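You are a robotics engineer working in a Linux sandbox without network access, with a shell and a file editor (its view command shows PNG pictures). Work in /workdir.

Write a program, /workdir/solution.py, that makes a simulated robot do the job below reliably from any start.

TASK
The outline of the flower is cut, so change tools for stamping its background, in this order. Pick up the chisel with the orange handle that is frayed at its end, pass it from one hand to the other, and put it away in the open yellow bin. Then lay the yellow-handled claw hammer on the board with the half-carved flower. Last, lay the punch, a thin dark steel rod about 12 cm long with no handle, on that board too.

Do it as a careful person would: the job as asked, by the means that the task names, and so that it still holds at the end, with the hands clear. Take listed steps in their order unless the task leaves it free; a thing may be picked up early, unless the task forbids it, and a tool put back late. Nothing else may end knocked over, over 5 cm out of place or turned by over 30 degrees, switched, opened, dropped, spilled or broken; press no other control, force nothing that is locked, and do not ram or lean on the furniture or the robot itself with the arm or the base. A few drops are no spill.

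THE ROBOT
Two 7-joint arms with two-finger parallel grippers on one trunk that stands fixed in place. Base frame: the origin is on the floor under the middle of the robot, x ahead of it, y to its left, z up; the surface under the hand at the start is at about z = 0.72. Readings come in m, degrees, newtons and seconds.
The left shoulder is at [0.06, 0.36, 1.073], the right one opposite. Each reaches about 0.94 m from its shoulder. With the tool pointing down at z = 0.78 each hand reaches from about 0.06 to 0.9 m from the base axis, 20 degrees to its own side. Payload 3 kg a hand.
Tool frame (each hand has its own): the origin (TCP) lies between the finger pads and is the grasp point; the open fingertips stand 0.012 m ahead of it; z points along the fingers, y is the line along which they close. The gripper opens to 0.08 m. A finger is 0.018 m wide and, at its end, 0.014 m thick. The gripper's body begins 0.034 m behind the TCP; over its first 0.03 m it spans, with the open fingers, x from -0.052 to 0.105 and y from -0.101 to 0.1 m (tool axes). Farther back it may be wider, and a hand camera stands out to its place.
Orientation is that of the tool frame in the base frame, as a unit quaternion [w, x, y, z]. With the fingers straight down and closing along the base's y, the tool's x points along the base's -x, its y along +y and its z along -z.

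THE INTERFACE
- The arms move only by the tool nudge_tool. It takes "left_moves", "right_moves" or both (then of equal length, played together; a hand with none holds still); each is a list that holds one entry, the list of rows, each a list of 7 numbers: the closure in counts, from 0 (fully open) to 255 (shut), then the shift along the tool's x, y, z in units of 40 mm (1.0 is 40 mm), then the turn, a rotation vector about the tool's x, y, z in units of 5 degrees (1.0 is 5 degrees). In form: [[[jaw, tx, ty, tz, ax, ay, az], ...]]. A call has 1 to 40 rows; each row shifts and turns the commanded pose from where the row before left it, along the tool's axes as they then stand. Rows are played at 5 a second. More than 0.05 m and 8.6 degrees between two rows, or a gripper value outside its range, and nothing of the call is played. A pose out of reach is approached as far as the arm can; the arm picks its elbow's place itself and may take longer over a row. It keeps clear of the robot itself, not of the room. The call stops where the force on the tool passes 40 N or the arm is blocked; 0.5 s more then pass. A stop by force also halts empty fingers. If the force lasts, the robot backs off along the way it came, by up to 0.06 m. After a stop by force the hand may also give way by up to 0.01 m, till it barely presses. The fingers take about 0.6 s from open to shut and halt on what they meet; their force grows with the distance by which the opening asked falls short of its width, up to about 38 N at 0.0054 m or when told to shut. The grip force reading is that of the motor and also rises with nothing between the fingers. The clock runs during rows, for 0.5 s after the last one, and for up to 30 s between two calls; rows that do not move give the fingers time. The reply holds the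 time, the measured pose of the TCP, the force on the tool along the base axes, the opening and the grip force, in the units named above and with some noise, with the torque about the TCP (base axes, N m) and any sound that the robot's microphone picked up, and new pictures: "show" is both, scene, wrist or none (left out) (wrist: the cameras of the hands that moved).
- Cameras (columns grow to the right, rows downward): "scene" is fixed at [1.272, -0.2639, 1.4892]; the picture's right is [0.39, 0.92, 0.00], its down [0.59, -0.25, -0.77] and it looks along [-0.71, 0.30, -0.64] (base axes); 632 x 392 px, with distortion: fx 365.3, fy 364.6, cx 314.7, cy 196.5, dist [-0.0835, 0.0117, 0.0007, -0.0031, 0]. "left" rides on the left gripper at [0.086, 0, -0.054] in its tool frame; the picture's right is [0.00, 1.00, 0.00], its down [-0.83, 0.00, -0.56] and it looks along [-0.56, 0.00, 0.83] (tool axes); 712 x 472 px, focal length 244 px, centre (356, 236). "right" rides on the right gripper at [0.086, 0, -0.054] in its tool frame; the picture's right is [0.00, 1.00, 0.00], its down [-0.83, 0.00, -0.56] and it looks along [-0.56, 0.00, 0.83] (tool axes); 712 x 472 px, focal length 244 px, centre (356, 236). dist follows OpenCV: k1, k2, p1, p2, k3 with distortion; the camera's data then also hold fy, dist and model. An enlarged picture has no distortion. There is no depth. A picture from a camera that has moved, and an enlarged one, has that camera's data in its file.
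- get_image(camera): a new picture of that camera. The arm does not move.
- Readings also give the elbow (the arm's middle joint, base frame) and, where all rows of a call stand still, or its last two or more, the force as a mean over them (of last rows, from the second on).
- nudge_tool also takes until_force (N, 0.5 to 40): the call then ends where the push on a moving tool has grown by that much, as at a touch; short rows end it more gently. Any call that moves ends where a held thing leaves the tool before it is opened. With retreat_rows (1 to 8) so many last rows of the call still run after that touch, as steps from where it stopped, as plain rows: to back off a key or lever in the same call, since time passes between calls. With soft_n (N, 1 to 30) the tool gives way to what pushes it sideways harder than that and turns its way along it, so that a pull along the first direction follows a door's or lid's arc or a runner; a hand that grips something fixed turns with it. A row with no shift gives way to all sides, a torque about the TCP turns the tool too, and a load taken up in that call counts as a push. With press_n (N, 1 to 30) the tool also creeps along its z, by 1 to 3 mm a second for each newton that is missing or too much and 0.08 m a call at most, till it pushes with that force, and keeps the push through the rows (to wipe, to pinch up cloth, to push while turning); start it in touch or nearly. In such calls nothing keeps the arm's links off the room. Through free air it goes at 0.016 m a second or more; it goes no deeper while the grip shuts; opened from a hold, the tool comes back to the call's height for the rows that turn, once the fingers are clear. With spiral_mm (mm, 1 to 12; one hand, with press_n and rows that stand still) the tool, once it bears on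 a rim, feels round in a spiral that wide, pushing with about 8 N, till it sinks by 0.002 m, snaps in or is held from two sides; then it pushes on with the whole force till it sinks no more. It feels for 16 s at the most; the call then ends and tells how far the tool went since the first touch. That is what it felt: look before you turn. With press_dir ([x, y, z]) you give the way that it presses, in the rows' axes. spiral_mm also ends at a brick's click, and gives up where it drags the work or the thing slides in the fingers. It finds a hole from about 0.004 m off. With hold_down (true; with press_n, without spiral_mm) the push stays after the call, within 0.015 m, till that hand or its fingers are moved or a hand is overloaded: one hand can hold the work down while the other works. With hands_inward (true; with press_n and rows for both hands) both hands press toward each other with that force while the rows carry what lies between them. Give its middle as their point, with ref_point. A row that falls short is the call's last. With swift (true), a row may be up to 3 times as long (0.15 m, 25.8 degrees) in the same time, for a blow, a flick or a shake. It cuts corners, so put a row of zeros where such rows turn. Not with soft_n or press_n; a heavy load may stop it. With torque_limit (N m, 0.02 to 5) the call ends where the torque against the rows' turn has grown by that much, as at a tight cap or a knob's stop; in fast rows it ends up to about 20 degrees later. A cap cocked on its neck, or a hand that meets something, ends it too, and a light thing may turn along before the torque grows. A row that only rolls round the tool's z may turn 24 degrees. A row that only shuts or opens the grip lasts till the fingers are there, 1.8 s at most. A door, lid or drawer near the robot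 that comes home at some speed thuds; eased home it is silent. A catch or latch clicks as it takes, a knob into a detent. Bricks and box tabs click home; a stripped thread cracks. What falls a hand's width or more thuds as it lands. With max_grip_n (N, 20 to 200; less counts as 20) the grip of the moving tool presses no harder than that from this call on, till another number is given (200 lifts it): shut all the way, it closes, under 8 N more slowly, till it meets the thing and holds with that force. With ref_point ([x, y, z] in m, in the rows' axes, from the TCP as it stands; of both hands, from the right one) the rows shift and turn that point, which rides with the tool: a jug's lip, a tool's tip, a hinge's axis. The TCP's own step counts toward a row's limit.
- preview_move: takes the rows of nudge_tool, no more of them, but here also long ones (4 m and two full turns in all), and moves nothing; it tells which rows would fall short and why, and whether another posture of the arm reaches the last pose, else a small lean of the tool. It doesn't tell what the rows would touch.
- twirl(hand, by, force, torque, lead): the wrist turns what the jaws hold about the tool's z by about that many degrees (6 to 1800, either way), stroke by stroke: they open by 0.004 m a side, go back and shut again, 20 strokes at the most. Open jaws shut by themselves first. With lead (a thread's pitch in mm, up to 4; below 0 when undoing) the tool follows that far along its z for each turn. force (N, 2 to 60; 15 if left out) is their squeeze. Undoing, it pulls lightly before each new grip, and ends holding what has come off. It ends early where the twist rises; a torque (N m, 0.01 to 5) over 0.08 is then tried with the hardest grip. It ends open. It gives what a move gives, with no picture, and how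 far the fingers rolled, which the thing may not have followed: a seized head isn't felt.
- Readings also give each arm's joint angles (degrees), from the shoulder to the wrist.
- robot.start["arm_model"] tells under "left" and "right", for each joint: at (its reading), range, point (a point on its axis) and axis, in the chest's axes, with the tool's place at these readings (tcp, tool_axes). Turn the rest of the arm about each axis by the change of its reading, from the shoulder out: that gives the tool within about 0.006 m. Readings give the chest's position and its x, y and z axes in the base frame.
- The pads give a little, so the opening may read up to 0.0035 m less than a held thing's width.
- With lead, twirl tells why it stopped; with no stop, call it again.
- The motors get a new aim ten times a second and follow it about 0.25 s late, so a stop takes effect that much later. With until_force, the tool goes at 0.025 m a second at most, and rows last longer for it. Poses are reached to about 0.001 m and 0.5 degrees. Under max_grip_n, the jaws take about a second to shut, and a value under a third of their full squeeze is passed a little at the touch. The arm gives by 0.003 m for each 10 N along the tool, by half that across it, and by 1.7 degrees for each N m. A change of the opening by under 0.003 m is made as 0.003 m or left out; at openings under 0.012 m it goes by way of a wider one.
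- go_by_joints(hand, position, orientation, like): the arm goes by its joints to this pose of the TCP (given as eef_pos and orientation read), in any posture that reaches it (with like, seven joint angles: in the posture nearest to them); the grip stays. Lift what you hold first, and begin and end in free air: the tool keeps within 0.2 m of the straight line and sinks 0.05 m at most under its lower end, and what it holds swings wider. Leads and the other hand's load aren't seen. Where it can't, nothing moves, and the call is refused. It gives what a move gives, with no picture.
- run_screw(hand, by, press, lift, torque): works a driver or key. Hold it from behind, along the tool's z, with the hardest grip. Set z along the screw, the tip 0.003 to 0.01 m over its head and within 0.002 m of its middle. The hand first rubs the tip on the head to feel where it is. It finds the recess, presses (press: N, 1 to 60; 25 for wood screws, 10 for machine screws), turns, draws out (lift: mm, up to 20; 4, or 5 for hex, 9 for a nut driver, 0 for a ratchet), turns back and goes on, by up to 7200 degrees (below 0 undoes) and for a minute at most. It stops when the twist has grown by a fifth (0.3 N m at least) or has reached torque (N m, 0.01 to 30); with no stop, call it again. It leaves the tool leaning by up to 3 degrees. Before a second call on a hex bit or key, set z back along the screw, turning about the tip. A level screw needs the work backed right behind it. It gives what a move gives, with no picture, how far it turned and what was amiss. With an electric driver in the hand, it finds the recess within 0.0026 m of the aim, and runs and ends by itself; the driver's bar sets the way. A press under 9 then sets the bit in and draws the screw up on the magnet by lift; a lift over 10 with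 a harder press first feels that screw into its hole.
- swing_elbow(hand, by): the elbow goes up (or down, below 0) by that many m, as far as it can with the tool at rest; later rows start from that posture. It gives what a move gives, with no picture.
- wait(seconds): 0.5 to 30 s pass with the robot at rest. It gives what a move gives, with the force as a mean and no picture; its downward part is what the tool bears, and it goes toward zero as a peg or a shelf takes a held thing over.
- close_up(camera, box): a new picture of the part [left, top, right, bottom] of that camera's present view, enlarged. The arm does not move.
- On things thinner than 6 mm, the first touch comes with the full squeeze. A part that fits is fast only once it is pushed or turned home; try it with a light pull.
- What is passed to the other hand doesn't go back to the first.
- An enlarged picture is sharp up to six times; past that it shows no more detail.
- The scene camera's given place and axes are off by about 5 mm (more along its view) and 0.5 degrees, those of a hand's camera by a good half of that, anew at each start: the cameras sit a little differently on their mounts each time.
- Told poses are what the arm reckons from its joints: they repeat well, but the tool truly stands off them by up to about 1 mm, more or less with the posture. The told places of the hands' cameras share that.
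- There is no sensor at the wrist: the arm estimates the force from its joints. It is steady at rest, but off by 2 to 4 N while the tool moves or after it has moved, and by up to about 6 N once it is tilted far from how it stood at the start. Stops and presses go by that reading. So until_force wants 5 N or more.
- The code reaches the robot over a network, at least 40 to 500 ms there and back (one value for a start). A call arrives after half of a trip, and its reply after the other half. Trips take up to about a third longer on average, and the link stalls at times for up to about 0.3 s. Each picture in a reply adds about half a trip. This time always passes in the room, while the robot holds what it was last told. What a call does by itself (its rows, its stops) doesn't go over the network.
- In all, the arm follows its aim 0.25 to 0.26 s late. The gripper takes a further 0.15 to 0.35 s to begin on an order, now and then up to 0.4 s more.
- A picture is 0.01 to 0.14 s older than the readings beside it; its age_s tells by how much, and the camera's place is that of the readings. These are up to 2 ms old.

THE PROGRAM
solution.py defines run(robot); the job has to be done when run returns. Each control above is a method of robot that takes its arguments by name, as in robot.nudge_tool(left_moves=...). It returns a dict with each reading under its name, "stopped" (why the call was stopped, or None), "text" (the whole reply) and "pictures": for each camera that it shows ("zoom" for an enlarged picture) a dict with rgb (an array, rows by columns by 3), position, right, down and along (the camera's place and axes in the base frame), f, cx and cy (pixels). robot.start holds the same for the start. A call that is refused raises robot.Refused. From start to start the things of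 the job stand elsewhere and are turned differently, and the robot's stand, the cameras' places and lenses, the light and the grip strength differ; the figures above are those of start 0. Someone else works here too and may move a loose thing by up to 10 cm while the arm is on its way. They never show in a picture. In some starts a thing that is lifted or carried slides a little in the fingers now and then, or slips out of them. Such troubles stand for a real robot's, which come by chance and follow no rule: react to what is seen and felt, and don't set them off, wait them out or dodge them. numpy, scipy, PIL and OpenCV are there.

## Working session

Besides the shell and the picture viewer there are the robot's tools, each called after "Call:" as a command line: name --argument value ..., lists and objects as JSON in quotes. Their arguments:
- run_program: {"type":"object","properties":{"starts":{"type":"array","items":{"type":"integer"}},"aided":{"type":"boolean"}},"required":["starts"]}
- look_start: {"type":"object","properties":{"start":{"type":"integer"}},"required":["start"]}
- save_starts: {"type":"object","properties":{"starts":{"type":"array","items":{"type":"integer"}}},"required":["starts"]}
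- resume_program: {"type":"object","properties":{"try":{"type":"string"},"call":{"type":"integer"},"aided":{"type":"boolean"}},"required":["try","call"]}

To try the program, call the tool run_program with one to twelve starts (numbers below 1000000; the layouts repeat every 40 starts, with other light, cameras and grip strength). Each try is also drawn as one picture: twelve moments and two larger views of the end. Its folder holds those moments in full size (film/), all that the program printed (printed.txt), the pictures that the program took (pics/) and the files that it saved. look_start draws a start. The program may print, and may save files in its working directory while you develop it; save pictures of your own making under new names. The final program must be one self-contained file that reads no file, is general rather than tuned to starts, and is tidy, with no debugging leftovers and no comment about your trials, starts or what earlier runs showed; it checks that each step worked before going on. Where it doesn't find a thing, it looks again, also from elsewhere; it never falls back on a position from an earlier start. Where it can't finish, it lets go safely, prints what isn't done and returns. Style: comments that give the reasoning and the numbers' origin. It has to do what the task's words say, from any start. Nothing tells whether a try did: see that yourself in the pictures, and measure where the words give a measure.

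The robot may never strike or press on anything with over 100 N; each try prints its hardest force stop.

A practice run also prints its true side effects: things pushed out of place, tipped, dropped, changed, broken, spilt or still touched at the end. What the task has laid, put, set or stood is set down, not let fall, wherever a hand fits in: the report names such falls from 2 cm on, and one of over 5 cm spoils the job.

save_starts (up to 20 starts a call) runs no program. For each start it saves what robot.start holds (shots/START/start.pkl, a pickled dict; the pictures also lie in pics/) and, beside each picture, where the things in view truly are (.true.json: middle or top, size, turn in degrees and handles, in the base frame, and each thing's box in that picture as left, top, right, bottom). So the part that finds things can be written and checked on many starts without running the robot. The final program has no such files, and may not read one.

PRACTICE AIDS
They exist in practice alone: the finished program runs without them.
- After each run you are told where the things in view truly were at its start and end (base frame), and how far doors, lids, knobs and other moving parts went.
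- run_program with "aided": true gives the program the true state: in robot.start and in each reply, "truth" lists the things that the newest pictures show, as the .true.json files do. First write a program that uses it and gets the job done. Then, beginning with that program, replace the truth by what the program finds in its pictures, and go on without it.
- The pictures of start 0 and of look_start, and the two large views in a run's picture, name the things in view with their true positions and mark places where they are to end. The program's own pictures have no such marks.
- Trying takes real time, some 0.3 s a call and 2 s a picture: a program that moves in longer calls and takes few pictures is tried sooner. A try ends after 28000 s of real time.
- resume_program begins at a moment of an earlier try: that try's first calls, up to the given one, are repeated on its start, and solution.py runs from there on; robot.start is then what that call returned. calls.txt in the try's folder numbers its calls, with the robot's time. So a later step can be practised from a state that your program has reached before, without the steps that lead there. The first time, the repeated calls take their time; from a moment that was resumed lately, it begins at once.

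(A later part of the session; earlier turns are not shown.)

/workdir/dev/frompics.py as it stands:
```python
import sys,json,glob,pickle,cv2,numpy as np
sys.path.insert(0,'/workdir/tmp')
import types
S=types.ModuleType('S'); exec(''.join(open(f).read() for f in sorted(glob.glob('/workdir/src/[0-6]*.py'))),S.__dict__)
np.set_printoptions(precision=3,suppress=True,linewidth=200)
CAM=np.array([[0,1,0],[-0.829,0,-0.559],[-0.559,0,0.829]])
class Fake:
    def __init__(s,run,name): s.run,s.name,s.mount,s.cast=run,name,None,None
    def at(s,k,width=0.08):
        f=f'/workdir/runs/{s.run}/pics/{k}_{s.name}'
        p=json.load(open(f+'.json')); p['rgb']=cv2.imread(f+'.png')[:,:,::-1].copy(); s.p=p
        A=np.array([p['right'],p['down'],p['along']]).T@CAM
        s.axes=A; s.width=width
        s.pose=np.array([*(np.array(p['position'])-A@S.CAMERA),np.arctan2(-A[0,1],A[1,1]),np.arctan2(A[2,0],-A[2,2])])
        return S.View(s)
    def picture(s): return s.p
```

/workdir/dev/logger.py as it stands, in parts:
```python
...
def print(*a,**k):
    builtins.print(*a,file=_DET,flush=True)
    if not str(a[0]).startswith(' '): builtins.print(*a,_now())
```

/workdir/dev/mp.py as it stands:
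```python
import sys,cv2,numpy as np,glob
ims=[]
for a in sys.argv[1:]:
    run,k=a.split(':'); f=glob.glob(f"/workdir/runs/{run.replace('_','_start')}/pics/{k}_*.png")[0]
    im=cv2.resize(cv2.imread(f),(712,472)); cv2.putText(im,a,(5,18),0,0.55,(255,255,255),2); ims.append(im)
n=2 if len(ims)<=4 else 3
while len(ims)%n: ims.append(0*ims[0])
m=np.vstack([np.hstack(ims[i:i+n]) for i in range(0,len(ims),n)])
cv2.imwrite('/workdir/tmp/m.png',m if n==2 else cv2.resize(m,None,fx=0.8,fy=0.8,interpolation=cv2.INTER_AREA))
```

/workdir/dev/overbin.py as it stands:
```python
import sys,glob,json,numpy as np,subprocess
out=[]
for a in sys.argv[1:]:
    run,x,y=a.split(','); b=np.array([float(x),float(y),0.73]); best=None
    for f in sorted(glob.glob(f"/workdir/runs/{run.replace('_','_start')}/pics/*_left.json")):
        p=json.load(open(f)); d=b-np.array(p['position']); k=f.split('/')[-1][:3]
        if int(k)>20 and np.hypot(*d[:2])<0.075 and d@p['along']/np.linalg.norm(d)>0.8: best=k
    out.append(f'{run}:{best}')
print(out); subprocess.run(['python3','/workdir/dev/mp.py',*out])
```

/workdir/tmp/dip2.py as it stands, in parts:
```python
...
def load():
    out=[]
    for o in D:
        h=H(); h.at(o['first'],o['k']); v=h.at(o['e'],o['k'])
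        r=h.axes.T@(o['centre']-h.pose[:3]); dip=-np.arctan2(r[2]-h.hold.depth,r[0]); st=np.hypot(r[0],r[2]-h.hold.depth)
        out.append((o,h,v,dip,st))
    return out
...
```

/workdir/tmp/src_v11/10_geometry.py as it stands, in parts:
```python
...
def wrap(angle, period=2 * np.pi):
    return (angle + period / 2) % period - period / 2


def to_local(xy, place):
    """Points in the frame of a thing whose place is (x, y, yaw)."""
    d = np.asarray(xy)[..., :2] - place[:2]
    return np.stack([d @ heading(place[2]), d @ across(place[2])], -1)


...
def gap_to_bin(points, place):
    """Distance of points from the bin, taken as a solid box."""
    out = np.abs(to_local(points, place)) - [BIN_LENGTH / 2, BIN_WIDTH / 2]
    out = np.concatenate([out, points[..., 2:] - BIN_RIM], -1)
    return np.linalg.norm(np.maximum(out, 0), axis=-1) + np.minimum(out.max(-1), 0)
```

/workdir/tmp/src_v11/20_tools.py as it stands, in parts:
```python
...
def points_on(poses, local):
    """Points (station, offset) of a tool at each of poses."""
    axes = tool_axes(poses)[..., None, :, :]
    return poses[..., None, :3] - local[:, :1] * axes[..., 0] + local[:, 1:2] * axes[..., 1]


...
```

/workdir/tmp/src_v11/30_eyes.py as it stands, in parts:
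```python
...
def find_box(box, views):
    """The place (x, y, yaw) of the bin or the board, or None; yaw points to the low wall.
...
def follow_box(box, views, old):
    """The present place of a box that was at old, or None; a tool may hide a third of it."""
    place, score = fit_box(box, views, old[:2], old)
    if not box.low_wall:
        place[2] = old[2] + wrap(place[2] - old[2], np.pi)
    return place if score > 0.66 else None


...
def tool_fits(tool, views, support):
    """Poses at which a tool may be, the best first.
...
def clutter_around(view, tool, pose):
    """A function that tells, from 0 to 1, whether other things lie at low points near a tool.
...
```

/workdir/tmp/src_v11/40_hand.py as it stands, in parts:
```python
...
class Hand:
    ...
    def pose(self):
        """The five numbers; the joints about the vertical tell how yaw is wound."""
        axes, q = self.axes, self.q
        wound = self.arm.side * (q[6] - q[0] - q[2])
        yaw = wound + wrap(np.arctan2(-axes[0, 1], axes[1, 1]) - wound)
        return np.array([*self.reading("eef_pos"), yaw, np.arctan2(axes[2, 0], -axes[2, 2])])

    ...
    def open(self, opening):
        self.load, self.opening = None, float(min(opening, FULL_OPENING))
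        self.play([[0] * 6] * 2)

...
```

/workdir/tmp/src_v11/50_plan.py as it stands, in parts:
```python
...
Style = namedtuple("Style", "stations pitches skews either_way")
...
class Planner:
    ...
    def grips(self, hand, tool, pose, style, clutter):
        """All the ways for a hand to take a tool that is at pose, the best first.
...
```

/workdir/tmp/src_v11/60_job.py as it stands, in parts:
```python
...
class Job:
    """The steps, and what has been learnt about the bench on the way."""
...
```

Call:
run_program --starts '[471,472,473,474,475,476,477,478,479,480,481,482]'

```text
start 471: the program ran to its end; ended at 252 s after 95 calls; force stops 0; side effects: none; picture: runs/057_start471/film.png
truly, at the start (base frame, m): flat chisel with the frayed handle middle [0.676, -0.325, 0.734], turned 100.0 degrees; offcut bin middle [0.569, 0.269, 0.783], turned 87.0 degrees; claw hammer middle [0.797, 0.041, 0.734], turned 102.0 degrees; half-carved flower board middle [0.478, -0.194, 0.729], turned -93.0 degrees; matting punch middle [0.877, 0.322, 0.725], turned 48.0 degrees; wood chip middle [0.52, 0.395, 0.721], turned -161.0 degrees; gouge middle [0.746, 0.403, 0.732], turned -179.0 degrees; pencil middle [0.555, 0.51, 0.724], turned 93.0 degrees; narrow chisel middle [0.781, 0.451, 0.732], turned -174.0 degrees
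truly, at the end (base frame, m): flat chisel with the frayed handle middle [0.531, 0.308, 0.798], turned 178.0 degrees; offcut bin middle [0.568, 0.268, 0.783], turned 87.0 degrees; claw hammer middle [0.472, -0.191, 0.752], turned 176.0 degrees; half-carved flower board middle [0.477, -0.195, 0.729], turned -93.0 degrees; matting punch middle [0.536, -0.194, 0.743], turned 86.0 degrees; practice blank middle [0.445, 0.6, 0.729], turned 92.0 degrees; pencil middle [0.555, 0.51, 0.724], turned 93.0 degrees; wooden mallet middle [0.75, 0.705, 0.75], turned -178.0 degrees
truly, parts that move: right bench drawer slides from 0 (shut) to 300 (open) mm: 0 at the start, 0 to 0 on the way, 0 at the end
Once more: the chisel slipped out of the fingers.
The job is done.

start 472: the program ran to its end; ended at 284 s after 109 calls; force stops 0; side effects: flat chisel with the frayed handle was let fall 4 cm into its place; picture: runs/057_start472/film.png
truly, at the start (base frame, m): flat chisel with the frayed handle middle [0.728, -0.325, 0.734], turned 101.0 degrees; offcut bin middle [0.517, 0.24, 0.783], turned 42.0 degrees; claw hammer middle [0.847, 0.041, 0.734], turned 102.0 degrees; half-carved flower board middle [0.526, -0.165, 0.729], turned -91.0 degrees; matting punch middle [0.761, 0.325, 0.725], turned 25.0 degrees; folded sanding pad middle [0.738, -0.219, 0.724]; pink table cover middle [0.641, -0.225, 0.699], its own corners [[1.018, -0.503, 0.595], [1.018, 0.17, 0.72], [0.396, 0.158, 0.595], [0.364, -0.536, 0.56]], 76% lying open; wrapped sweet middle [0.771, -0.048, 0.726], turned 140.0 degrees; wood chip middle [0.46, 0.405, 0.721], turned -105.0 degrees
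truly, at the end (base frame, m): flat chisel with the frayed handle middle [0.522, 0.23, 0.737], turned -30.0 degrees; offcut bin middle [0.518, 0.24, 0.783], turned 42.0 degrees; claw hammer middle [0.531, -0.145, 0.752], turned -2.0 degrees; half-carved flower board middle [0.525, -0.166, 0.729], turned -91.0 degrees; matting punch middle [0.59, -0.165, 0.743], turned 88.0 degrees; practice blank middle [0.495, 0.6, 0.729], turned 92.0 degrees; pencil middle [0.605, 0.51, 0.724], turned 93.0 degrees; wood chip middle [0.645, 0.64, 0.721], turned 95.0 degrees
Once more: the punch is no longer where it was.
The job is done.

start 473: the program ran to its end; ended at 270 s after 100 calls; force stops 0; side effects: flat chisel with the frayed handle was let fall 4 cm into its place; picture: runs/057_start473/film.png
truly, at the start (base frame, m): flat chisel with the frayed handle middle [0.677, -0.275, 0.734], turned 100.0 degrees; offcut bin middle [0.489, 0.34, 0.783], turned 98.0 degrees; claw hammer middle [0.797, 0.091, 0.734], turned 102.0 degrees; half-carved flower board middle [0.543, -0.111, 0.729], turned 90.0 degrees; matting punch middle [0.861, 0.306, 0.725], turned 50.0 degrees; folded sanding pad middle [0.688, -0.169, 0.724]; pink table cover middle [0.591, -0.175, 0.699], its own corners [[0.968, -0.453, 0.595], [0.968, 0.22, 0.72], [0.341, 0.208, 0.595], [0.312, -0.482, 0.56]], 76% lying open
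truly, at the end (base frame, m): flat chisel with the frayed handle middle [0.5, 0.354, 0.736], turned -15.0 degrees; offcut bin middle [0.489, 0.34, 0.783], turned 98.0 degrees; claw hammer middle [0.548, -0.1, 0.752], turned -1.0 degrees; half-carved flower board middle [0.543, -0.111, 0.729], turned 90.0 degrees; matting punch middle [0.6, -0.144, 0.743], turned 89.0 degrees; practice blank middle [0.445, 0.65, 0.729], turned 92.0 degrees; pencil middle [0.555, 0.56, 0.724], turned 93.0 degrees; wood chip middle [0.595, 0.69, 0.721], turned 95.0 degrees; wooden mallet middle [0.75, 0.755, 0.75], turned -178.0 degrees
truly, parts that move: left bench drawer slides from 0 (shut) to 300 (open) mm: 0 at the start, 0 to 0 on the way, 0 at the end
The job is done.

start 474: the program ran to its end; ended at 280 s after 103 calls; force stops 0; side effects: none; picture: runs/057_start474/film.png
truly, at the start (base frame, m): flat chisel with the frayed handle middle [0.778, -0.275, 0.734], turned 101.0 degrees; offcut bin middle [0.559, 0.3, 0.783], turned -96.0 degrees; claw hammer middle [0.897, 0.091, 0.734], turned 102.0 degrees; half-carved flower board middle [0.643, -0.111, 0.729], turned 90.0 degrees; matting punch middle [0.866, 0.359, 0.725], turned -88.0 degrees; wood chip middle [0.62, 0.445, 0.721], turned -161.0 degrees; wood chip middle [0.51, 0.455, 0.721], turned -105.0 degrees; pink table cover middle [0.691, -0.175, 0.699], its own corners [[1.068, -0.453, 0.595], [1.068, 0.22, 0.72], [0.442, 0.208, 0.595], [0.412, -0.486, 0.561]], 76% lying open; folded sanding pad middle [0.788, -0.169, 0.724]; pencil middle [0.655, 0.56, 0.724], turned 93.0 degrees; wrapped sweet middle [0.821, 0.002, 0.726], turned 140.0 degrees; gouge middle [0.846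, 0.453, 0.732], turned -179.0 degrees
truly, at the end (base frame, m): flat chisel with the frayed handle middle [0.554, 0.283, 0.736], turned -175.0 degrees; offcut bin middle [0.558, 0.3, 0.783], turned -96.0 degrees; claw hammer middle [0.63, -0.098, 0.752], turned -9.0 degrees; half-carved flower board middle [0.643, -0.111, 0.729], turned 90.0 degrees; matting punch middle [0.685, -0.11, 0.743], turned -81.0 degrees; practice blank middle [0.545, 0.65, 0.729], turned 92.0 degrees; pencil middle [0.655, 0.56, 0.724], turned 93.0 degrees
truly, parts that move: right bench drawer slides from 0 (shut) to 300 (open) mm: 0 at the start, 0 to 0 on the way, 0 at the end
The job is done.

start 475: the program ran to its end; ended at 277 s after 101 calls; force stops 0; side effects: none; picture: runs/057_start475/film.png
truly, at the start (base frame, m): flat chisel with the frayed handle middle [0.726, -0.275, 0.734], turned 100.0 degrees; offcut bin middle [0.517, 0.32, 0.783], turned 85.0 degrees; claw hammer middle [0.847, 0.091, 0.734], turned 102.0 degrees; half-carved flower board middle [0.593, -0.111, 0.729], turned 90.0 degrees; matting punch middle [0.815, 0.28, 0.725], turned 119.0 degrees; pink table cover middle [0.642, -0.175, 0.699], its own corners [[1.018, -0.453, 0.595], [1.018, 0.22, 0.72], [0.404, 0.208, 0.595], [0.362, -0.482, 0.56]], 76% lying open; folded sanding pad middle [0.738, -0.169, 0.724]
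truly, at the end (base frame, m): flat chisel with the frayed handle middle [0.527, 0.319, 0.737], turned -21.0 degrees; offcut bin middle [0.517, 0.319, 0.783], turned 85.0 degrees; claw hammer middle [0.599, -0.094, 0.752], turned -1.0 degrees; half-carved flower board middle [0.593, -0.111, 0.729], turned 90.0 degrees; matting punch middle [0.657, -0.118, 0.744], turned 89.0 degrees; practice blank middle [0.495, 0.65, 0.729], turned 92.0 degrees; pencil middle [0.605, 0.56, 0.724], turned 93.0 degrees
The job is done.

start 476: the program ran to its end; ended at 282 s after 102 calls; force stops 0; side effects: none; picture: runs/057_start476/film.png
truly, at the start (base frame, m): flat chisel with the frayed handle middle [0.778, -0.325, 0.734], turned 101.0 degrees; offcut bin middle [0.63, 0.266, 0.783], turned 100.0 degrees; claw hammer middle [0.897, 0.041, 0.734], turned 102.0 degrees; half-carved flower board middle [0.643, -0.161, 0.729], turned 90.0 degrees; matting punch middle [0.889, 0.229, 0.725], turned -41.0 degrees; wood chip middle [0.62, 0.395, 0.721], turned -161.0 degrees; wood chip middle [0.51, 0.405, 0.721], turned -105.0 degrees; gouge middle [0.846, 0.404, 0.732], turned -179.0 degrees
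truly, at the end (base frame, m): offcut bin middle [0.63, 0.267, 0.783], turned 100.0 degrees; claw hammer middle [0.63, -0.15, 0.752], turned -9.0 degrees; half-carved flower board middle [0.643, -0.161, 0.729], turned 90.0 degrees; matting punch middle [0.677, -0.134, 0.743], turned -111.0 degrees; practice blank middle [0.545, 0.6, 0.729], turned 92.0 degrees; pencil middle [0.655, 0.51, 0.724], turned 93.0 degrees
The job is done.

start 477: the program ran to its end; ended at 259 s after 99 calls; force stops 0; side effects: none; picture: runs/057_start477/film.png
truly, at the start (base frame, m): flat chisel with the frayed handle middle [0.726, -0.325, 0.734], turned 100.0 degrees; offcut bin middle [0.512, 0.252, 0.783], turned 13.0 degrees; claw hammer middle [0.847, 0.041, 0.734], turned 102.0 degrees; half-carved flower board middle [0.593, -0.161, 0.729], turned 90.0 degrees; matting punch middle [0.757, 0.324, 0.725], turned 164.0 degrees; pink table cover middle [0.641, -0.225, 0.699], its own corners [[1.018, -0.503, 0.595], [1.018, 0.17, 0.72], [0.397, 0.158, 0.595], [0.362, -0.535, 0.56]], 76% lying open; folded sanding pad middle [0.738, -0.219, 0.724]; gouge middle [0.796, 0.403, 0.732], turned -179.0 degrees; wrapped sweet middle [0.771, -0.048, 0.726], turned 140.0 degrees; pencil middle [0.605, 0.51, 0.724], turned 93.0 degrees
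truly, at the end (base frame, m): flat chisel with the frayed handle middle [0.532, 0.245, 0.736], turned -97.0 degrees; offcut bin middle [0.512, 0.252, 0.783], turned 13.0 degrees; claw hammer middle [0.587, -0.165, 0.752], turned 178.0 degrees; half-carved flower board middle [0.593, -0.162, 0.729], turned 90.0 degrees; matting punch middle [0.656, -0.135, 0.743], turned -91.0 degrees; practice blank middle [0.495, 0.6, 0.729], turned 92.0 degrees; pencil middle [0.605, 0.51, 0.724], turned 93.0 degrees
The job is done.

start 478: the program ran to its end; ended at 296 s after 100 calls; force stops 0; side effects: none; picture: runs/057_start478/film.png
truly, at the start (base frame, m): flat chisel with the frayed handle middle [0.778, -0.325, 0.734], turned 101.0 degrees; offcut bin middle [0.611, 0.258, 0.783], turned -84.0 degrees; claw hammer middle [0.897, 0.041, 0.734], turned 102.0 degrees; half-carved flower board middle [0.553, -0.117, 0.729], turned -80.0 degrees; matting punch middle [0.832, 0.292, 0.725], turned 38.0 degrees; pink table cover middle [0.692, -0.225, 0.699], its own corners [[1.068, -0.503, 0.595], [1.068, 0.17, 0.72], [0.446, 0.158, 0.595], [0.413, -0.536, 0.56]], 76% lying open; folded sanding pad middle [0.788, -0.219, 0.724]; wood chip middle [0.62, 0.395, 0.721], turned -161.0 degrees; wood chip middle [0.51, 0.405, 0.721], turned -105.0 degrees; wrapped sweet middle [0.821, -0.048, 0.726], turned 140.0 degrees; pencil middle [0.655, 0.51, 0.724], turned 93.0 degrees
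truly, at the end (base frame, m): offcut bin middle [0.61, 0.258, 0.783], turned -84.0 degrees; claw hammer middle [0.549, -0.131, 0.752], turned -171.0 degrees; half-carved flower board middle [0.552, -0.118, 0.729], turned -80.0 degrees; matting punch middle [0.621, -0.132, 0.743], turned 100.0 degrees; practice blank middle [0.545, 0.6, 0.729], turned 92.0 degrees; pencil middle [0.655, 0.51, 0.724], turned 93.0 degrees
The job is done.

start 479: the program ran to its end; ended at 282 s after 100 calls; force stops 0; side effects: none; picture: runs/057_start479/film.png
truly, at the start (base frame, m): flat chisel with the frayed handle middle [0.726, -0.325, 0.734], turned 100.0 degrees; offcut bin middle [0.533, 0.243, 0.783], turned 178.0 degrees; claw hammer middle [0.847, 0.041, 0.734], turned 102.0 degrees; half-carved flower board middle [0.557, -0.155, 0.729], turned -93.0 degrees; matting punch middle [0.909, 0.325, 0.725], turned 25.0 degrees; wood chip middle [0.57, 0.395, 0.721], turned -161.0 degrees; wood chip middle [0.46, 0.405, 0.721], turned -105.0 degrees
truly, at the end (base frame, m): offcut bin middle [0.533, 0.243, 0.783], turned 177.0 degrees; claw hammer middle [0.549, -0.155, 0.752], turned 176.0 degrees; half-carved flower board middle [0.557, -0.156, 0.729], turned -93.0 degrees; matting punch middle [0.62, -0.069, 0.743], turned 86.0 degrees; practice blank middle [0.495, 0.6, 0.729], turned 92.0 degrees; pencil middle [0.605, 0.51, 0.724], turned 93.0 degrees
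The job is done.

start 480: the program ran to its end; ended at 424 s after 154 calls; force stops 0; side effects: none; picture: runs/057_start480/film.png
truly, at the start (base frame, m): flat chisel with the frayed handle middle [0.676, -0.275, 0.734], turned 100.0 degrees; offcut bin middle [0.51, 0.32, 0.783], turned 90.0 degrees; claw hammer middle [0.797, 0.091, 0.734], turned 102.0 degrees; half-carved flower board middle [0.449, -0.184, 0.729], turned -88.0 degrees; matting punch middle [0.84, 0.27, 0.725], turned 54.0 degrees; pink table cover middle [0.591, -0.175, 0.699], its own corners [[0.968, -0.453, 0.595], [0.968, 0.22, 0.72], [0.347, 0.208, 0.595], [0.311, -0.483, 0.56]], 76% lying open; folded sanding pad middle [0.688, -0.169, 0.724]; wood chip middle [0.41, 0.455, 0.721], turned -105.0 degrees
truly, at the end (base frame, m): flat chisel with the frayed handle middle [0.504, 0.307, 0.736], turned -163.0 degrees; offcut bin middle [0.509, 0.322, 0.783], turned 89.0 degrees; claw hammer middle [0.444, -0.199, 0.752], turned -179.0 degrees; half-carved flower board middle [0.449, -0.185, 0.729], turned -88.0 degrees; matting punch middle [0.506, -0.152, 0.743], turned 90.0 degrees; practice blank middle [0.445, 0.65, 0.729], turned 92.0 degrees; pencil middle [0.555, 0.56, 0.724], turned 93.0 degrees; wood chip middle [0.595, 0.69, 0.721], turned 95.0 degrees; wooden mallet middle [0.75, 0.755, 0.75], turned -178.0 degrees
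truly, parts that move: left bench drawer slides from 0 (shut) to 300 (open) mm: 0 at the start, 0 to 0 on the way, 0 at the end; right bench drawer slides from 0 (shut) to 300 (open) mm: 0 at the start, 0 to 0 on the way, 0 at the end
Once more: the punch slipped out of the fingers.
Once more: the punch slipped out of the fingers.
Once more: the punch slipped out of the fingers.
The job is done.

start 481: the program ran to its end; ended at 292 s after 113 calls; force stops 0; side effects: none; picture: runs/057_start481/film.png
truly, at the start (base frame, m): flat chisel with the frayed handle middle [0.727, -0.375, 0.734], turned 100.0 degrees; offcut bin middle [0.522, 0.202, 0.783], turned -17.0 degrees; claw hammer middle [0.847, -0.009, 0.734], turned 102.0 degrees; half-carved flower board middle [0.524, -0.265, 0.729], turned 84.0 degrees; matting punch middle [0.949, 0.223, 0.725], turned -15.0 degrees; folded sanding pad middle [0.738, -0.269, 0.724]; pink table cover middle [0.641, -0.275, 0.699], its own corners [[1.018, -0.553, 0.595], [1.018, 0.12, 0.72], [0.401, 0.108, 0.595], [0.362, -0.584, 0.56]], 76% lying open; wood chip middle [0.46, 0.355, 0.721], turned -105.0 degrees
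truly, at the end (base frame, m): flat chisel with the frayed handle middle [0.521, 0.152, 0.773], turned -108.0 degrees; offcut bin middle [0.521, 0.198, 0.783], turned -17.0 degrees; claw hammer middle [0.53, -0.256, 0.752], turned -7.0 degrees; half-carved flower board middle [0.524, -0.265, 0.729], turned 84.0 degrees; matting punch middle [0.585, -0.243, 0.743], turned 83.0 degrees; practice blank middle [0.495, 0.55, 0.729], turned 92.0 degrees; pencil middle [0.605, 0.46, 0.724], turned 93.0 degrees
truly, parts that move: left bench drawer slides from 0 (shut) to 300 (open) mm: 0 at the start, 0 to 0 on the way, 0 at the end
Once more: the chisel slipped out of the fingers.
Once more: the punch slipped out of the fingers.
The job is done.

start 482: the program ran to its end; ended at 266 s after 98 calls; force stops 0; side effects: none; picture: runs/057_start482/film.png
truly, at the start (base frame, m): flat chisel with the frayed handle middle [0.678, -0.325, 0.734], turned 101.0 degrees; offcut bin middle [0.463, 0.267, 0.783], turned -81.0 degrees; claw hammer middle [0.797, 0.041, 0.734], turned 102.0 degrees; half-carved flower board middle [0.458, -0.326, 0.729], turned -96.0 degrees; matting punch middle [0.788, 0.265, 0.725], turned 19.0 degrees; folded sanding pad middle [0.688, -0.219, 0.724]; pink table cover middle [0.591, -0.225, 0.699], its own corners [[0.968, -0.503, 0.595], [0.968, 0.17, 0.72], [0.344, 0.158, 0.595], [0.312, -0.536, 0.561]], 76% lying open; wood chip middle [0.41, 0.405, 0.721], turned -105.0 degrees
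truly, at the end (base frame, m): flat chisel with the frayed handle middle [0.461, 0.251, 0.736], turned -161.0 degrees; offcut bin middle [0.462, 0.267, 0.783], turned -81.0 degrees; claw hammer middle [0.451, -0.33, 0.752], turned 174.0 degrees; half-carved flower board middle [0.457, -0.327, 0.729], turned -96.0 degrees; matting punch middle [0.52, -0.299, 0.743], turned 83.0 degrees; practice blank middle [0.445, 0.6, 0.729], turned 92.0 degrees; pencil middle [0.555, 0.51, 0.724], turned 93.0 degrees; wood chip middle [0.595, 0.64, 0.721], turned 95.0 degrees; wooden mallet middle [0.75, 0.705, 0.75], turned -178.0 degrees
truly, parts that move: right bench drawer slides from 0 (shut) to 300 (open) mm: 0 at the start, 0 to 0 on the way, 0 at the end
The job is done.
```

```bash
cd /workdir && python3 dev/overbin.py 057_471,0.568,0.268 057_481,0.521,0.198 057_476,0.63,0.267 057_478,0.61,0.258 057_479,0.533,0.243 057_472,0.518,0.24
```

```text
['057_471:054', '057_481:055', '057_476:058', '057_478:059', '057_479:059', '057_472:057']
```

View /workdir/tmp/m.png

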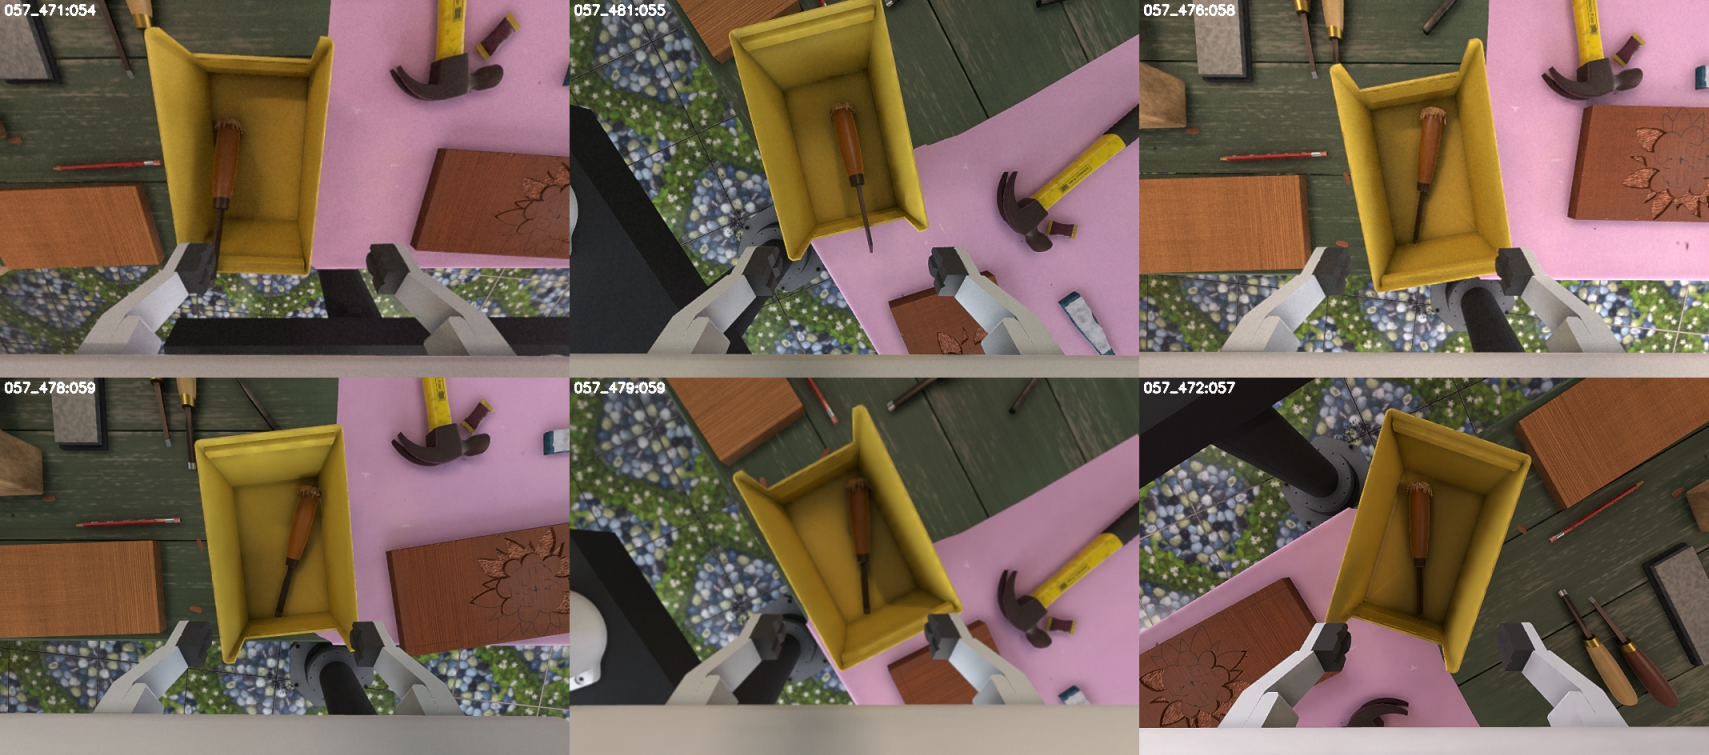

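```bash
cd /workdir && grep -n "^def gap_to_bin" -A16 src/10_geometry.py; grep -n "^def finger_points" -A14 src/10_geometry.py; grep -n "^class Arm" -A62 src/10_geometry.py; ls runs/057_start481/pics | grep png | head -24 | tr '\n' ' '; sed -n 30,48p runs/057_start481/calls.txt | tr '\n' ';'
```

```text
179:def gap_to_bin(points, place):
180-    """Distance of points from the bin, taken as a solid box."""
181-    out = np.abs(to_local(points, place)) - [BIN_LENGTH / 2, BIN_WIDTH / 2]
182-    out = np.concatenate([out, points[..., 2:] - BIN_RIM], -1)
183-    return np.linalg.norm(np.maximum(out, 0), axis=-1) + np.minimum(out.max(-1), 0)
184-
185-
70:def finger_points(poses, opening):
71-    """The middles of both fingertips and both knuckles, at each of poses.
72-
73-    A fingertip is 0.014 m thick; toward the body the finger bends 0.01 m outward.
74-    """
75-    half = np.broadcast_to(opening, poses.shape[:-1])[..., None] / 2
76-    y = (half + [0.007, 0.007, 0.017, 0.017]) * [-1, 1, -1, 1]
77-    return hand_points(poses, 0, y, [PAD, PAD, -0.022, -0.022])
78-
79-
80-def low_corners(poses):
81-    """Points along the lower edges of the gripper's body, at each of poses."""
82-    local = np.vstack([grid([-0.014, 0.014], np.linspace(-0.09, 0.09, 9), [-0.042]),
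83-                       [[-0.044, 0, -0.052], [0.093, 0, -0.046]]])
84-    return hand_points(poses, *local.T)
87:class Arm:
88-    """Kinematics from robot.start["arm_model"], for many postures at once."""
89-
90-    def __init__(self, start, hand):
91-        model = start["arm_model"][hand]
92-        chest, origin = np.array(start["chest axes"]), np.array(start["chest position"])
93-        self.side = 1 if hand == "left" else -1
94-        self.rest = np.radians(model["at"])
95-        self.limits = np.radians(model["range"])
96-        self.points = origin + np.array(model["point"]) @ chest
97-        self.axes = unit(np.array(model["axis"]) @ chest)
98-        self.tcp = origin + np.array(model["tcp"]) @ chest
99-        self.tool = (np.array(model["tool_axes"]) @ chest).T
100-        self.shoulder = self.points[0]
101-        self.cross = np.cross(np.eye(3), self.axes[:, None])
102-        self.link_of, self.spheres = self.link_spheres()
103-        self.outline = self.spheres[:, 3] > 0.02
104-
105-    def link_spheres(self):
106-        """Elbow, forearm and wrist as spheres, sized from pictures; the forearm bulges inward."""
107-        elbow, wrist, down = self.points[3], self.points[4], self.tool[:, 2]
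108-        ahead, inward = -self.side * self.axes[4], -self.side * self.axes[5]
109-        knuckle = self.tcp + down * ((wrist - self.tcp) @ down)
110-        rows = [(3, elbow + 0.05 * k * self.axes[3], 0.062) for k in (-1, 1)]
111-        rows += [(4, wrist - a * ahead + b * inward, r) for a, b, r in (
112-            (0.29, 0, 0.06), (0.22, 0, 0.06), (0.17, 0.04, 0.05), (0.12, 0.075, 0.042),
113-            (0.06, 0.085, 0.045), (0, 0.085, 0.052), (0, 0.045, 0.052), (0, 0, 0.05))]
114-        rows += [(5, knuckle + d * down, 0.05) for d in (-0.03, 0.01, 0.05)]
115-        rows += [(5, (knuckle + wrist) / 2, 0.05), (6, knuckle + 0.075 * down, 0.046)]
116-        rows += [(6, self.tcp + self.tool @ s[:3], s[3]) for s in hand_spheres()]
117-        return (np.array([r[0] for r in rows]), np.array([[*r[1], r[2]] for r in rows]))
118-
119-    def links(self, q):
120-        """Turn and shift of each link from where it was at the start."""
121-        turn, shift = np.tile(np.eye(3), (len(q), 1, 1)), np.zeros((len(q), 3))
122-        turns, shifts = [], []
123-        for j, k in enumerate(self.cross):
124-            a = (q[:, j] - self.rest[j])[:, None, None]
125-            step = np.eye(3) + np.sin(a) * k + (1 - np.cos(a)) * (k @ k)
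126-            pivot = shift + turn @ self.points[j]
127-            turn = turn @ step
128-            shift = pivot - turn @ self.points[j]
129-            turns.append(turn)
130-            shifts.append(shift)
131-        return np.stack(turns, 1), np.stack(shifts, 1)
132-
133-    def solve(self, poses, q, steps):
134-        """Damped least squares from postures q, as the arm itself follows rows.
135-
136-        Returns the postures and whether each one reaches its pose.
137-        """
138-        want, q = tool_axes(poses), q.copy()
139-        low, high = (self.limits + [JOINT_MARGIN, -JOINT_MARGIN]).T
140-        for step in range(steps + 1):
141-            turn, shift = self.links(q)
142-            tcp = shift[:, 6] + turn[:, 6] @ self.tcp
143-            have = turn[:, 6] @ self.tool
144-            twist = 0.5 * np.cross(have, want, axis=1).sum(2)
145-            # A radian counts as 0.2 m, the distance from the wrist to the TCP.
146-            error = np.hstack([poses[:, :3] - tcp, 0.2 * twist])
147-            size = np.linalg.norm(error, axis=1)
148-            if step == steps or (size < 1e-4).all():
149-                break
000_left.png 000_right.png 000_scene.png 002_left.png 004_left.png 007_right.png 009_right.png 012_right.png 014_right.png 018_right.png 021_right.png 027_right.png 035_right.png 043_left.png 049_left.png 051_left.png 055_left.png 057_left.png 062_right.png 065_right.png 069_right.png 071_right.png 078_right.png 087_right.png 30 89.6 s nudge_tool;31 91.1 s nudge_tool;32 97.6 s nudge_tool;33 97.9 s get_image;34 100.2 s nudge_tool;35 101.9 s wait;36 103.8 s nudge_tool;37 105.5 s nudge_tool;38 105.7 s get_image;39 107.5 s nudge_tool;40 107.7 s get_image;41 120.2 s nudge_tool;42 122.1 s nudge_tool;43 122.3 s get_image;44 123.8 s nudge_tool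;45 124.0 s get_image;46 139.4 s nudge_tool;47 144.5 s nudge_tool;48 146.0 s nudge_tool;
```

```bash
cd /workdir && grep -n "^def hand_spheres" -A14 src/10_geometry.py; python3 - <<'E'
import cv2,numpy as np,glob
a=cv2.imread(sorted(glob.glob('runs/057_start481/film/*.png'))[-1]); b=cv2.imread(sorted(glob.glob('runs/046_start466/film/*.png'))[-1]);c=cv2.imread(sorted(glob.glob('runs/057_start471/film/*.png'))[-1])
d=cv2.imread('runs/057_start481/pics/002_left.png'); e=cv2.imread('runs/057_start481/pics/057_left.png')
top=np.hstack([cv2.resize(i[120:290,300:500],(570,484),interpolation=cv2.INTER_CUBIC) for i in (a,b,c)])
bot=np.hstack([d,e,np.zeros((472,1710-1424,3),np.uint8)])
cv2.imwrite('tmp/a.png',np.vstack([top,bot]))
E
```

```text
51:def hand_spheres():
52-    """The gripper's body as spheres (x, y, z, radius) in the tool frame.
53-
54-    The body is 0.044 m thick and 0.206 m wide; the block on its back and the
55-    camera on its stalk make up the span from x = -0.052 to 0.105 m.
56-    """
57-    body = grid([-0.012, 0.012], np.linspace(-0.093, 0.093, 11), [-0.044, -0.07, -0.1], [0.01])
58-    block = grid([-0.044], [-0.01, 0.01], [-0.052, -0.077], [0.009])
59-    camera = [[0.093, 0, -0.062, 0.026], [0.055, 0, -0.085, 0.012]]
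60-    handles = grid([0], [-0.075, 0.075], [-0.125], [0.025])
61-    return np.vstack([body, block, camera, handles])
62-
63-
64-def hand_points(poses, x, y, z):
65-    """Points given in the tool frame, at each of poses."""
```

View /workdir/tmp/a.png

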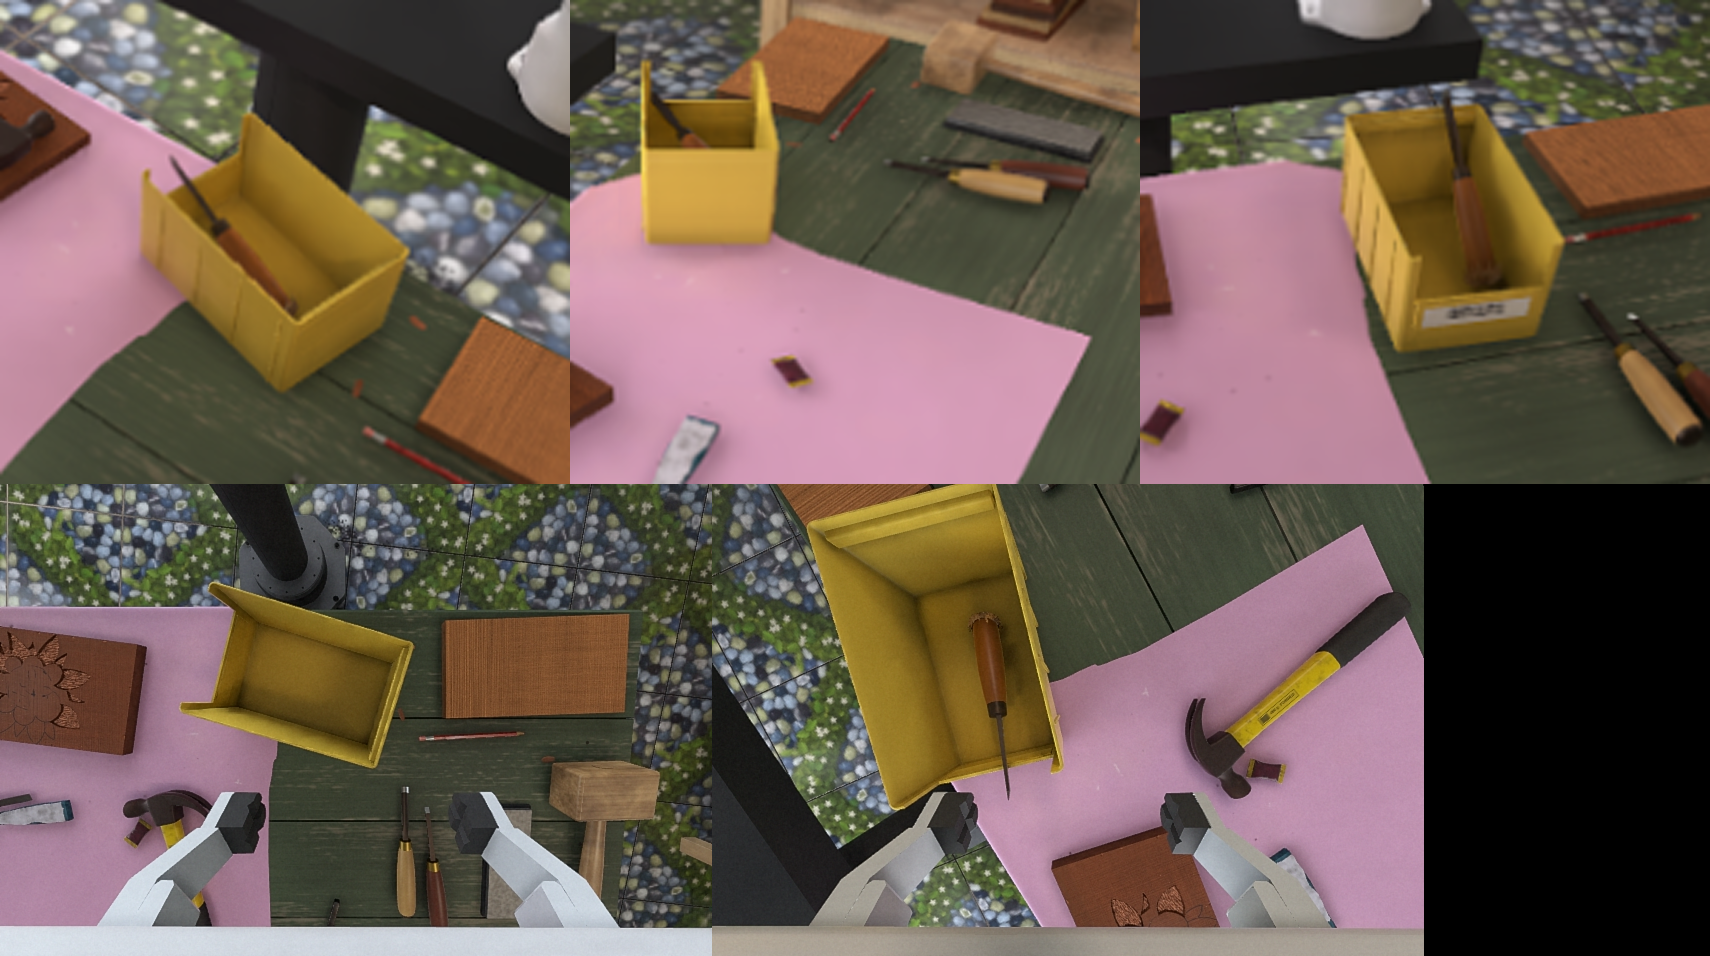

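```bash
cd /workdir && cat > tmp/olean.py <<'E'
exec(open('/workdir/dev/frompics.py').read())
DEG=S.DEG
start=pickle.load(open('/workdir/shots/462/start.pkl','rb'))
class R: pass
r=R(); r.start=start
import os
for run,b,board in (('057_start481',(0.521,0.198,-107),(0.524,-0.265,84)),('057_start471',(0.568,0.268,-3),(0.477,-0.195,87)),('046_start466',None,(0.55,-0.2,90))):
    job=S.Job(r); plan=job.plan; left=job.hands[0]
    h=Fake(run,'left'); v0=[h.at('002'),h.at('004')]
    plan.board=np.array([*board[:2],board[2]*DEG]); plan.bin=S.find_box(S.BIN,v0)
    ks=[f.split('/')[-1][:3] for f in sorted(glob.glob(f'/workdir/runs/{run}/pics/*_left.png'))]
    rs=[f.split('/')[-1][:3] for f in sorted(glob.glob(f'/workdir/runs/{run}/pics/*_right.png'))]
    nxt=min(k for k in rs if k>'045'); ks=[k for k in ks if k<nxt][-2:]
    views=[h.at(k) for k in ks]
    plan.bin=S.follow_box(S.BIN,views,plan.bin)
    f=S.tool_fits(S.CHISEL,views,plan.support)[0]; pose=f.where
    tip=S.points_on(pose,np.array([[0.1055,0]]))[0]
    print(run,ks,'bin',plan.bin,'pose',pose[:3],pose[3:]/DEG,round(f.score,2),'tip',S.to_local(tip,plan.bin),tip[2],S.gap_to_bin(tip,plan.bin))
    cl=S.clutter_around(views[0],S.CHISEL,pose)
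    for st,pi in (([0.078],[25,33,15,5,-8]),([0.078],[25,44,55,66]),([0.078,0.09],[25,33,15,5,44]),([0.078,0.09],[25,44,55,66]),([0.078,0.096],[25,44,55,66])):
        S.BY_BLADE=S.Style(st,pi,[0,10,20,30,42],False)
        g=plan.grips(left,S.CHISEL,pose,S.BY_BLADE,cl)
        print('  ',st,pi,len(g),[(round(float(x.cost),1),float(x.hold.station),round(x.pose[4]/DEG),round(S.wrap(x.pose[3]-pose[3])/DEG),round(float(x.hold.depth),3)) for x in g[:2]])
E
python3 tmp/olean.py
```

```text
057_start481 ['055', '057'] bin [0.52  0.198 4.426] pose [0.523 0.16  0.765] [253.764 -18.841] 0.47 tip [0.136 0.014] 0.7991064271642341 0.018138186966485198
   [0.078] [25, 33, 15, 5, -8] 0 []
   [0.078] [25, 44, 55, 66] 0 []
   [0.078, 0.09] [25, 33, 15, 5, 44] 0 []
   [0.078, 0.09] [25, 44, 55, 66] 0 []
   [0.078, 0.096] [25, 44, 55, 66] 0 []
057_start471 ['066', '073'] bin [ 0.562  0.274 -0.047] pose [ 0.509 -0.278  0.814] [243.556 -43.736] 0.26 tip [-0.058 -0.624] 0.8870694562087702 0.5506060590200054
   [0.078] [25, 33, 15, 5, -8] 24 [(1.4, 0.078, -8, 0, 0.003), (1.5, 0.078, -8, 10, 0.003)]
   [0.078] [25, 44, 55, 66] 4 [(2.4, 0.078, 25, -42, 0.003), (2.8, 0.078, 44, -42, 0.003)]
   [0.078, 0.09] [25, 33, 15, 5, 44] 18 [(2.4, 0.078, 25, -42, 0.003), (2.4, 0.078, 33, -42, 0.003)]
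   [0.078, 0.09] [25, 44, 55, 66] 8 [(2.4, 0.078, 25, -42, 0.003), (2.8, 0.078, 44, -42, 0.003)]
   [0.078, 0.096] [25, 44, 55, 66] 8 [(2.4, 0.078, 25, -42, 0.003), (2.8, 0.078, 44, -42, 0.003)]
046_start466 ['047', '049'] bin [0.478 0.175 2.102] pose [0.451 0.197 0.762] [150.273 -16.578] 0.53 tip [0.121 0.063] 0.792128253276602 0.003932010490867555
   [0.078] [25, 33, 15, 5, -8] 0 []
   [0.078] [25, 44, 55, 66] 0 []
   [0.078, 0.09] [25, 33, 15, 5, 44] 0 []
   [0.078, 0.09] [25, 44, 55, 66] 0 []
   [0.078, 0.096] [25, 44, 55, 66] 0 []
```

```bash
cd /workdir && for r in 472 473 474; do echo $r; sed -n 32,45p runs/057_start$r/calls.txt | sed 's/ s nudge_tool//' | tr '\n' ';'; echo; done; cat > solution.py <<'E'
def run(robot):
    print({k: v for k, v in robot.start.items() if k in ('left_eef_pos', 'left_orientation', 'left_force', 'left_wrist_torque', 'left_grip_width')})
    for _ in range(2):
        r = robot.get_image(camera='left')
        print([t for t in r['truth'] if 'frayed' in t['name']])
        r = robot.wait(seconds=2)
        print(r['left_force'], r['left_wrist_torque'], r['left_eef_pos'])
    r = robot.nudge_tool(left_moves=[[[255, 0, 0, 0, 0, -0.3, 0]] * 3])
    print(r['left_force'], r['left_wrist_torque'], r['left_orientation'])
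    r = robot.get_image(camera='left')
    print([t for t in r['truth'] if 'frayed' in t['name']])
E
```

```text
472
32 95.8;33 96.0 s get_image;34 97.7;35 103.5;36 107.2;37 114.1;38 117.5;39 119.4;40 120.8;41 122.2;42 124.1;43 125.8;44 125.9 s get_image;45 127.6;
473
32 98.4;33 98.5 s get_image;34 100.5;35 106.5;36 110.4;37 117.2;38 120.6;39 122.4;40 123.8;41 125.2;42 127.3;43 128.9;44 129.0 s get_image;45 130.7;
474
32 92.8;33 96.9;34 102.3;35 102.4 s get_image;36 104.1;37 110.0;38 114.0;39 120.7;40 123.9;41 125.7;42 127.1;43 128.5;44 130.5;45 132.3;
```

Call:
resume_program --try "runs/057_start473" --call 39 --aided true

```text
start 473: the program ran to its end; ended at 129 s after 6 calls; force stops 0; side effects: chisel is still touched; picture: runs/058_start473/film.png
truly, at the start (base frame, m): flat chisel with the frayed handle middle [0.677, -0.275, 0.734], turned 100.0 degrees; offcut bin middle [0.489, 0.34, 0.783], turned 98.0 degrees; claw hammer middle [0.797, 0.091, 0.734], turned 102.0 degrees; half-carved flower board middle [0.543, -0.111, 0.729], turned 90.0 degrees; matting punch middle [0.861, 0.306, 0.725], turned 50.0 degrees; folded sanding pad middle [0.688, -0.169, 0.724]; pink table cover middle [0.591, -0.175, 0.699], its own corners [[0.968, -0.453, 0.595], [0.968, 0.22, 0.72], [0.341, 0.208, 0.595], [0.312, -0.482, 0.56]], 76% lying open
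truly, at the end (base frame, m): flat chisel with the frayed handle middle [0.492, 0.34, 0.777], turned -7.0 degrees; offcut bin middle [0.489, 0.34, 0.783], turned 98.0 degrees; claw hammer middle [0.797, 0.091, 0.734], turned 102.0 degrees; half-carved flower board middle [0.543, -0.111, 0.729], turned 90.0 degrees; matting punch middle [0.861, 0.306, 0.725], turned 50.0 degrees; folded sanding pad middle [0.688, -0.169, 0.724]; pink table cover middle [0.592, -0.175, 0.699], its own corners [[0.968, -0.453, 0.595], [0.968, 0.22, 0.72], [0.347, 0.208, 0.595], [0.312, -0.484, 0.56]], 76% lying open; pencil middle [0.555, 0.56, 0.724], turned 93.0 degrees; wrapped sweet middle [0.721, 0.002, 0.726], turned 140.0 degrees; gouge middle [0.746, 0.453, 0.732], turned -179.0 degrees; narrow chisel middle [0.781, 0.501, 0.732], turned -174.0 degrees; practice blank middle [0.445, 0.65, 0.729], turned 92.0 degrees; diamond honing plate middle [0.77, 0.625, 0.728], turned -180.0 degrees; wood chip middle [0.595, 0.69, 0.721], turned 95.0 degrees; wooden mallet middle [0.75, 0.755, 0.75], turned -178.0 degrees
truly, parts that move: left bench drawer slides from 0 (shut) to 300 (open) mm: 0 at the start, 0 to 0 on the way, 0 at the end
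{'left_eef_pos': [0.5592, 0.3322, 0.8136], 'left_orientation': [0.011, 0.066, 0.998, 0.0], 'left_force': [1.5, -0.1, 0.6], 'left_wrist_torque': [0.08, 0.27, 0.2], 'left_grip_width': 0.0033}
[{'name': 'flat chisel with the frayed handle', 'centre': [0.491, 0.34, 0.776], 'size': [0.211, 0.038, 0.038], 'yaw': -6.0, 'tilt': 90, 'foot_top_z': [0.722, 0.831]}]
[1.1, -0.1, 0.4] [0.08, 0.27, 0.21] [0.5592, 0.3322, 0.8135]
[{'name': 'flat chisel with the frayed handle', 'centre': [0.491, 0.34, 0.776], 'size': [0.211, 0.038, 0.038], 'yaw': -6.0, 'tilt': 90, 'foot_top_z': [0.722, 0.831]}]
[1.1, -0.1, 0.4] [0.08, 0.28, 0.21] [0.5592, 0.3322, 0.8135]
[2.1, 1.8, -2.2] [-0.06, 0.35, 0.14] [0.048, 0.065, 0.997, -0.003]
[{'name': 'flat chisel with the frayed handle', 'centre': [0.492, 0.34, 0.777], 'size': [0.211, 0.038, 0.038], 'yaw': -7.0, 'tilt': 90, 'foot_top_z': [0.722, 0.831]}]
```

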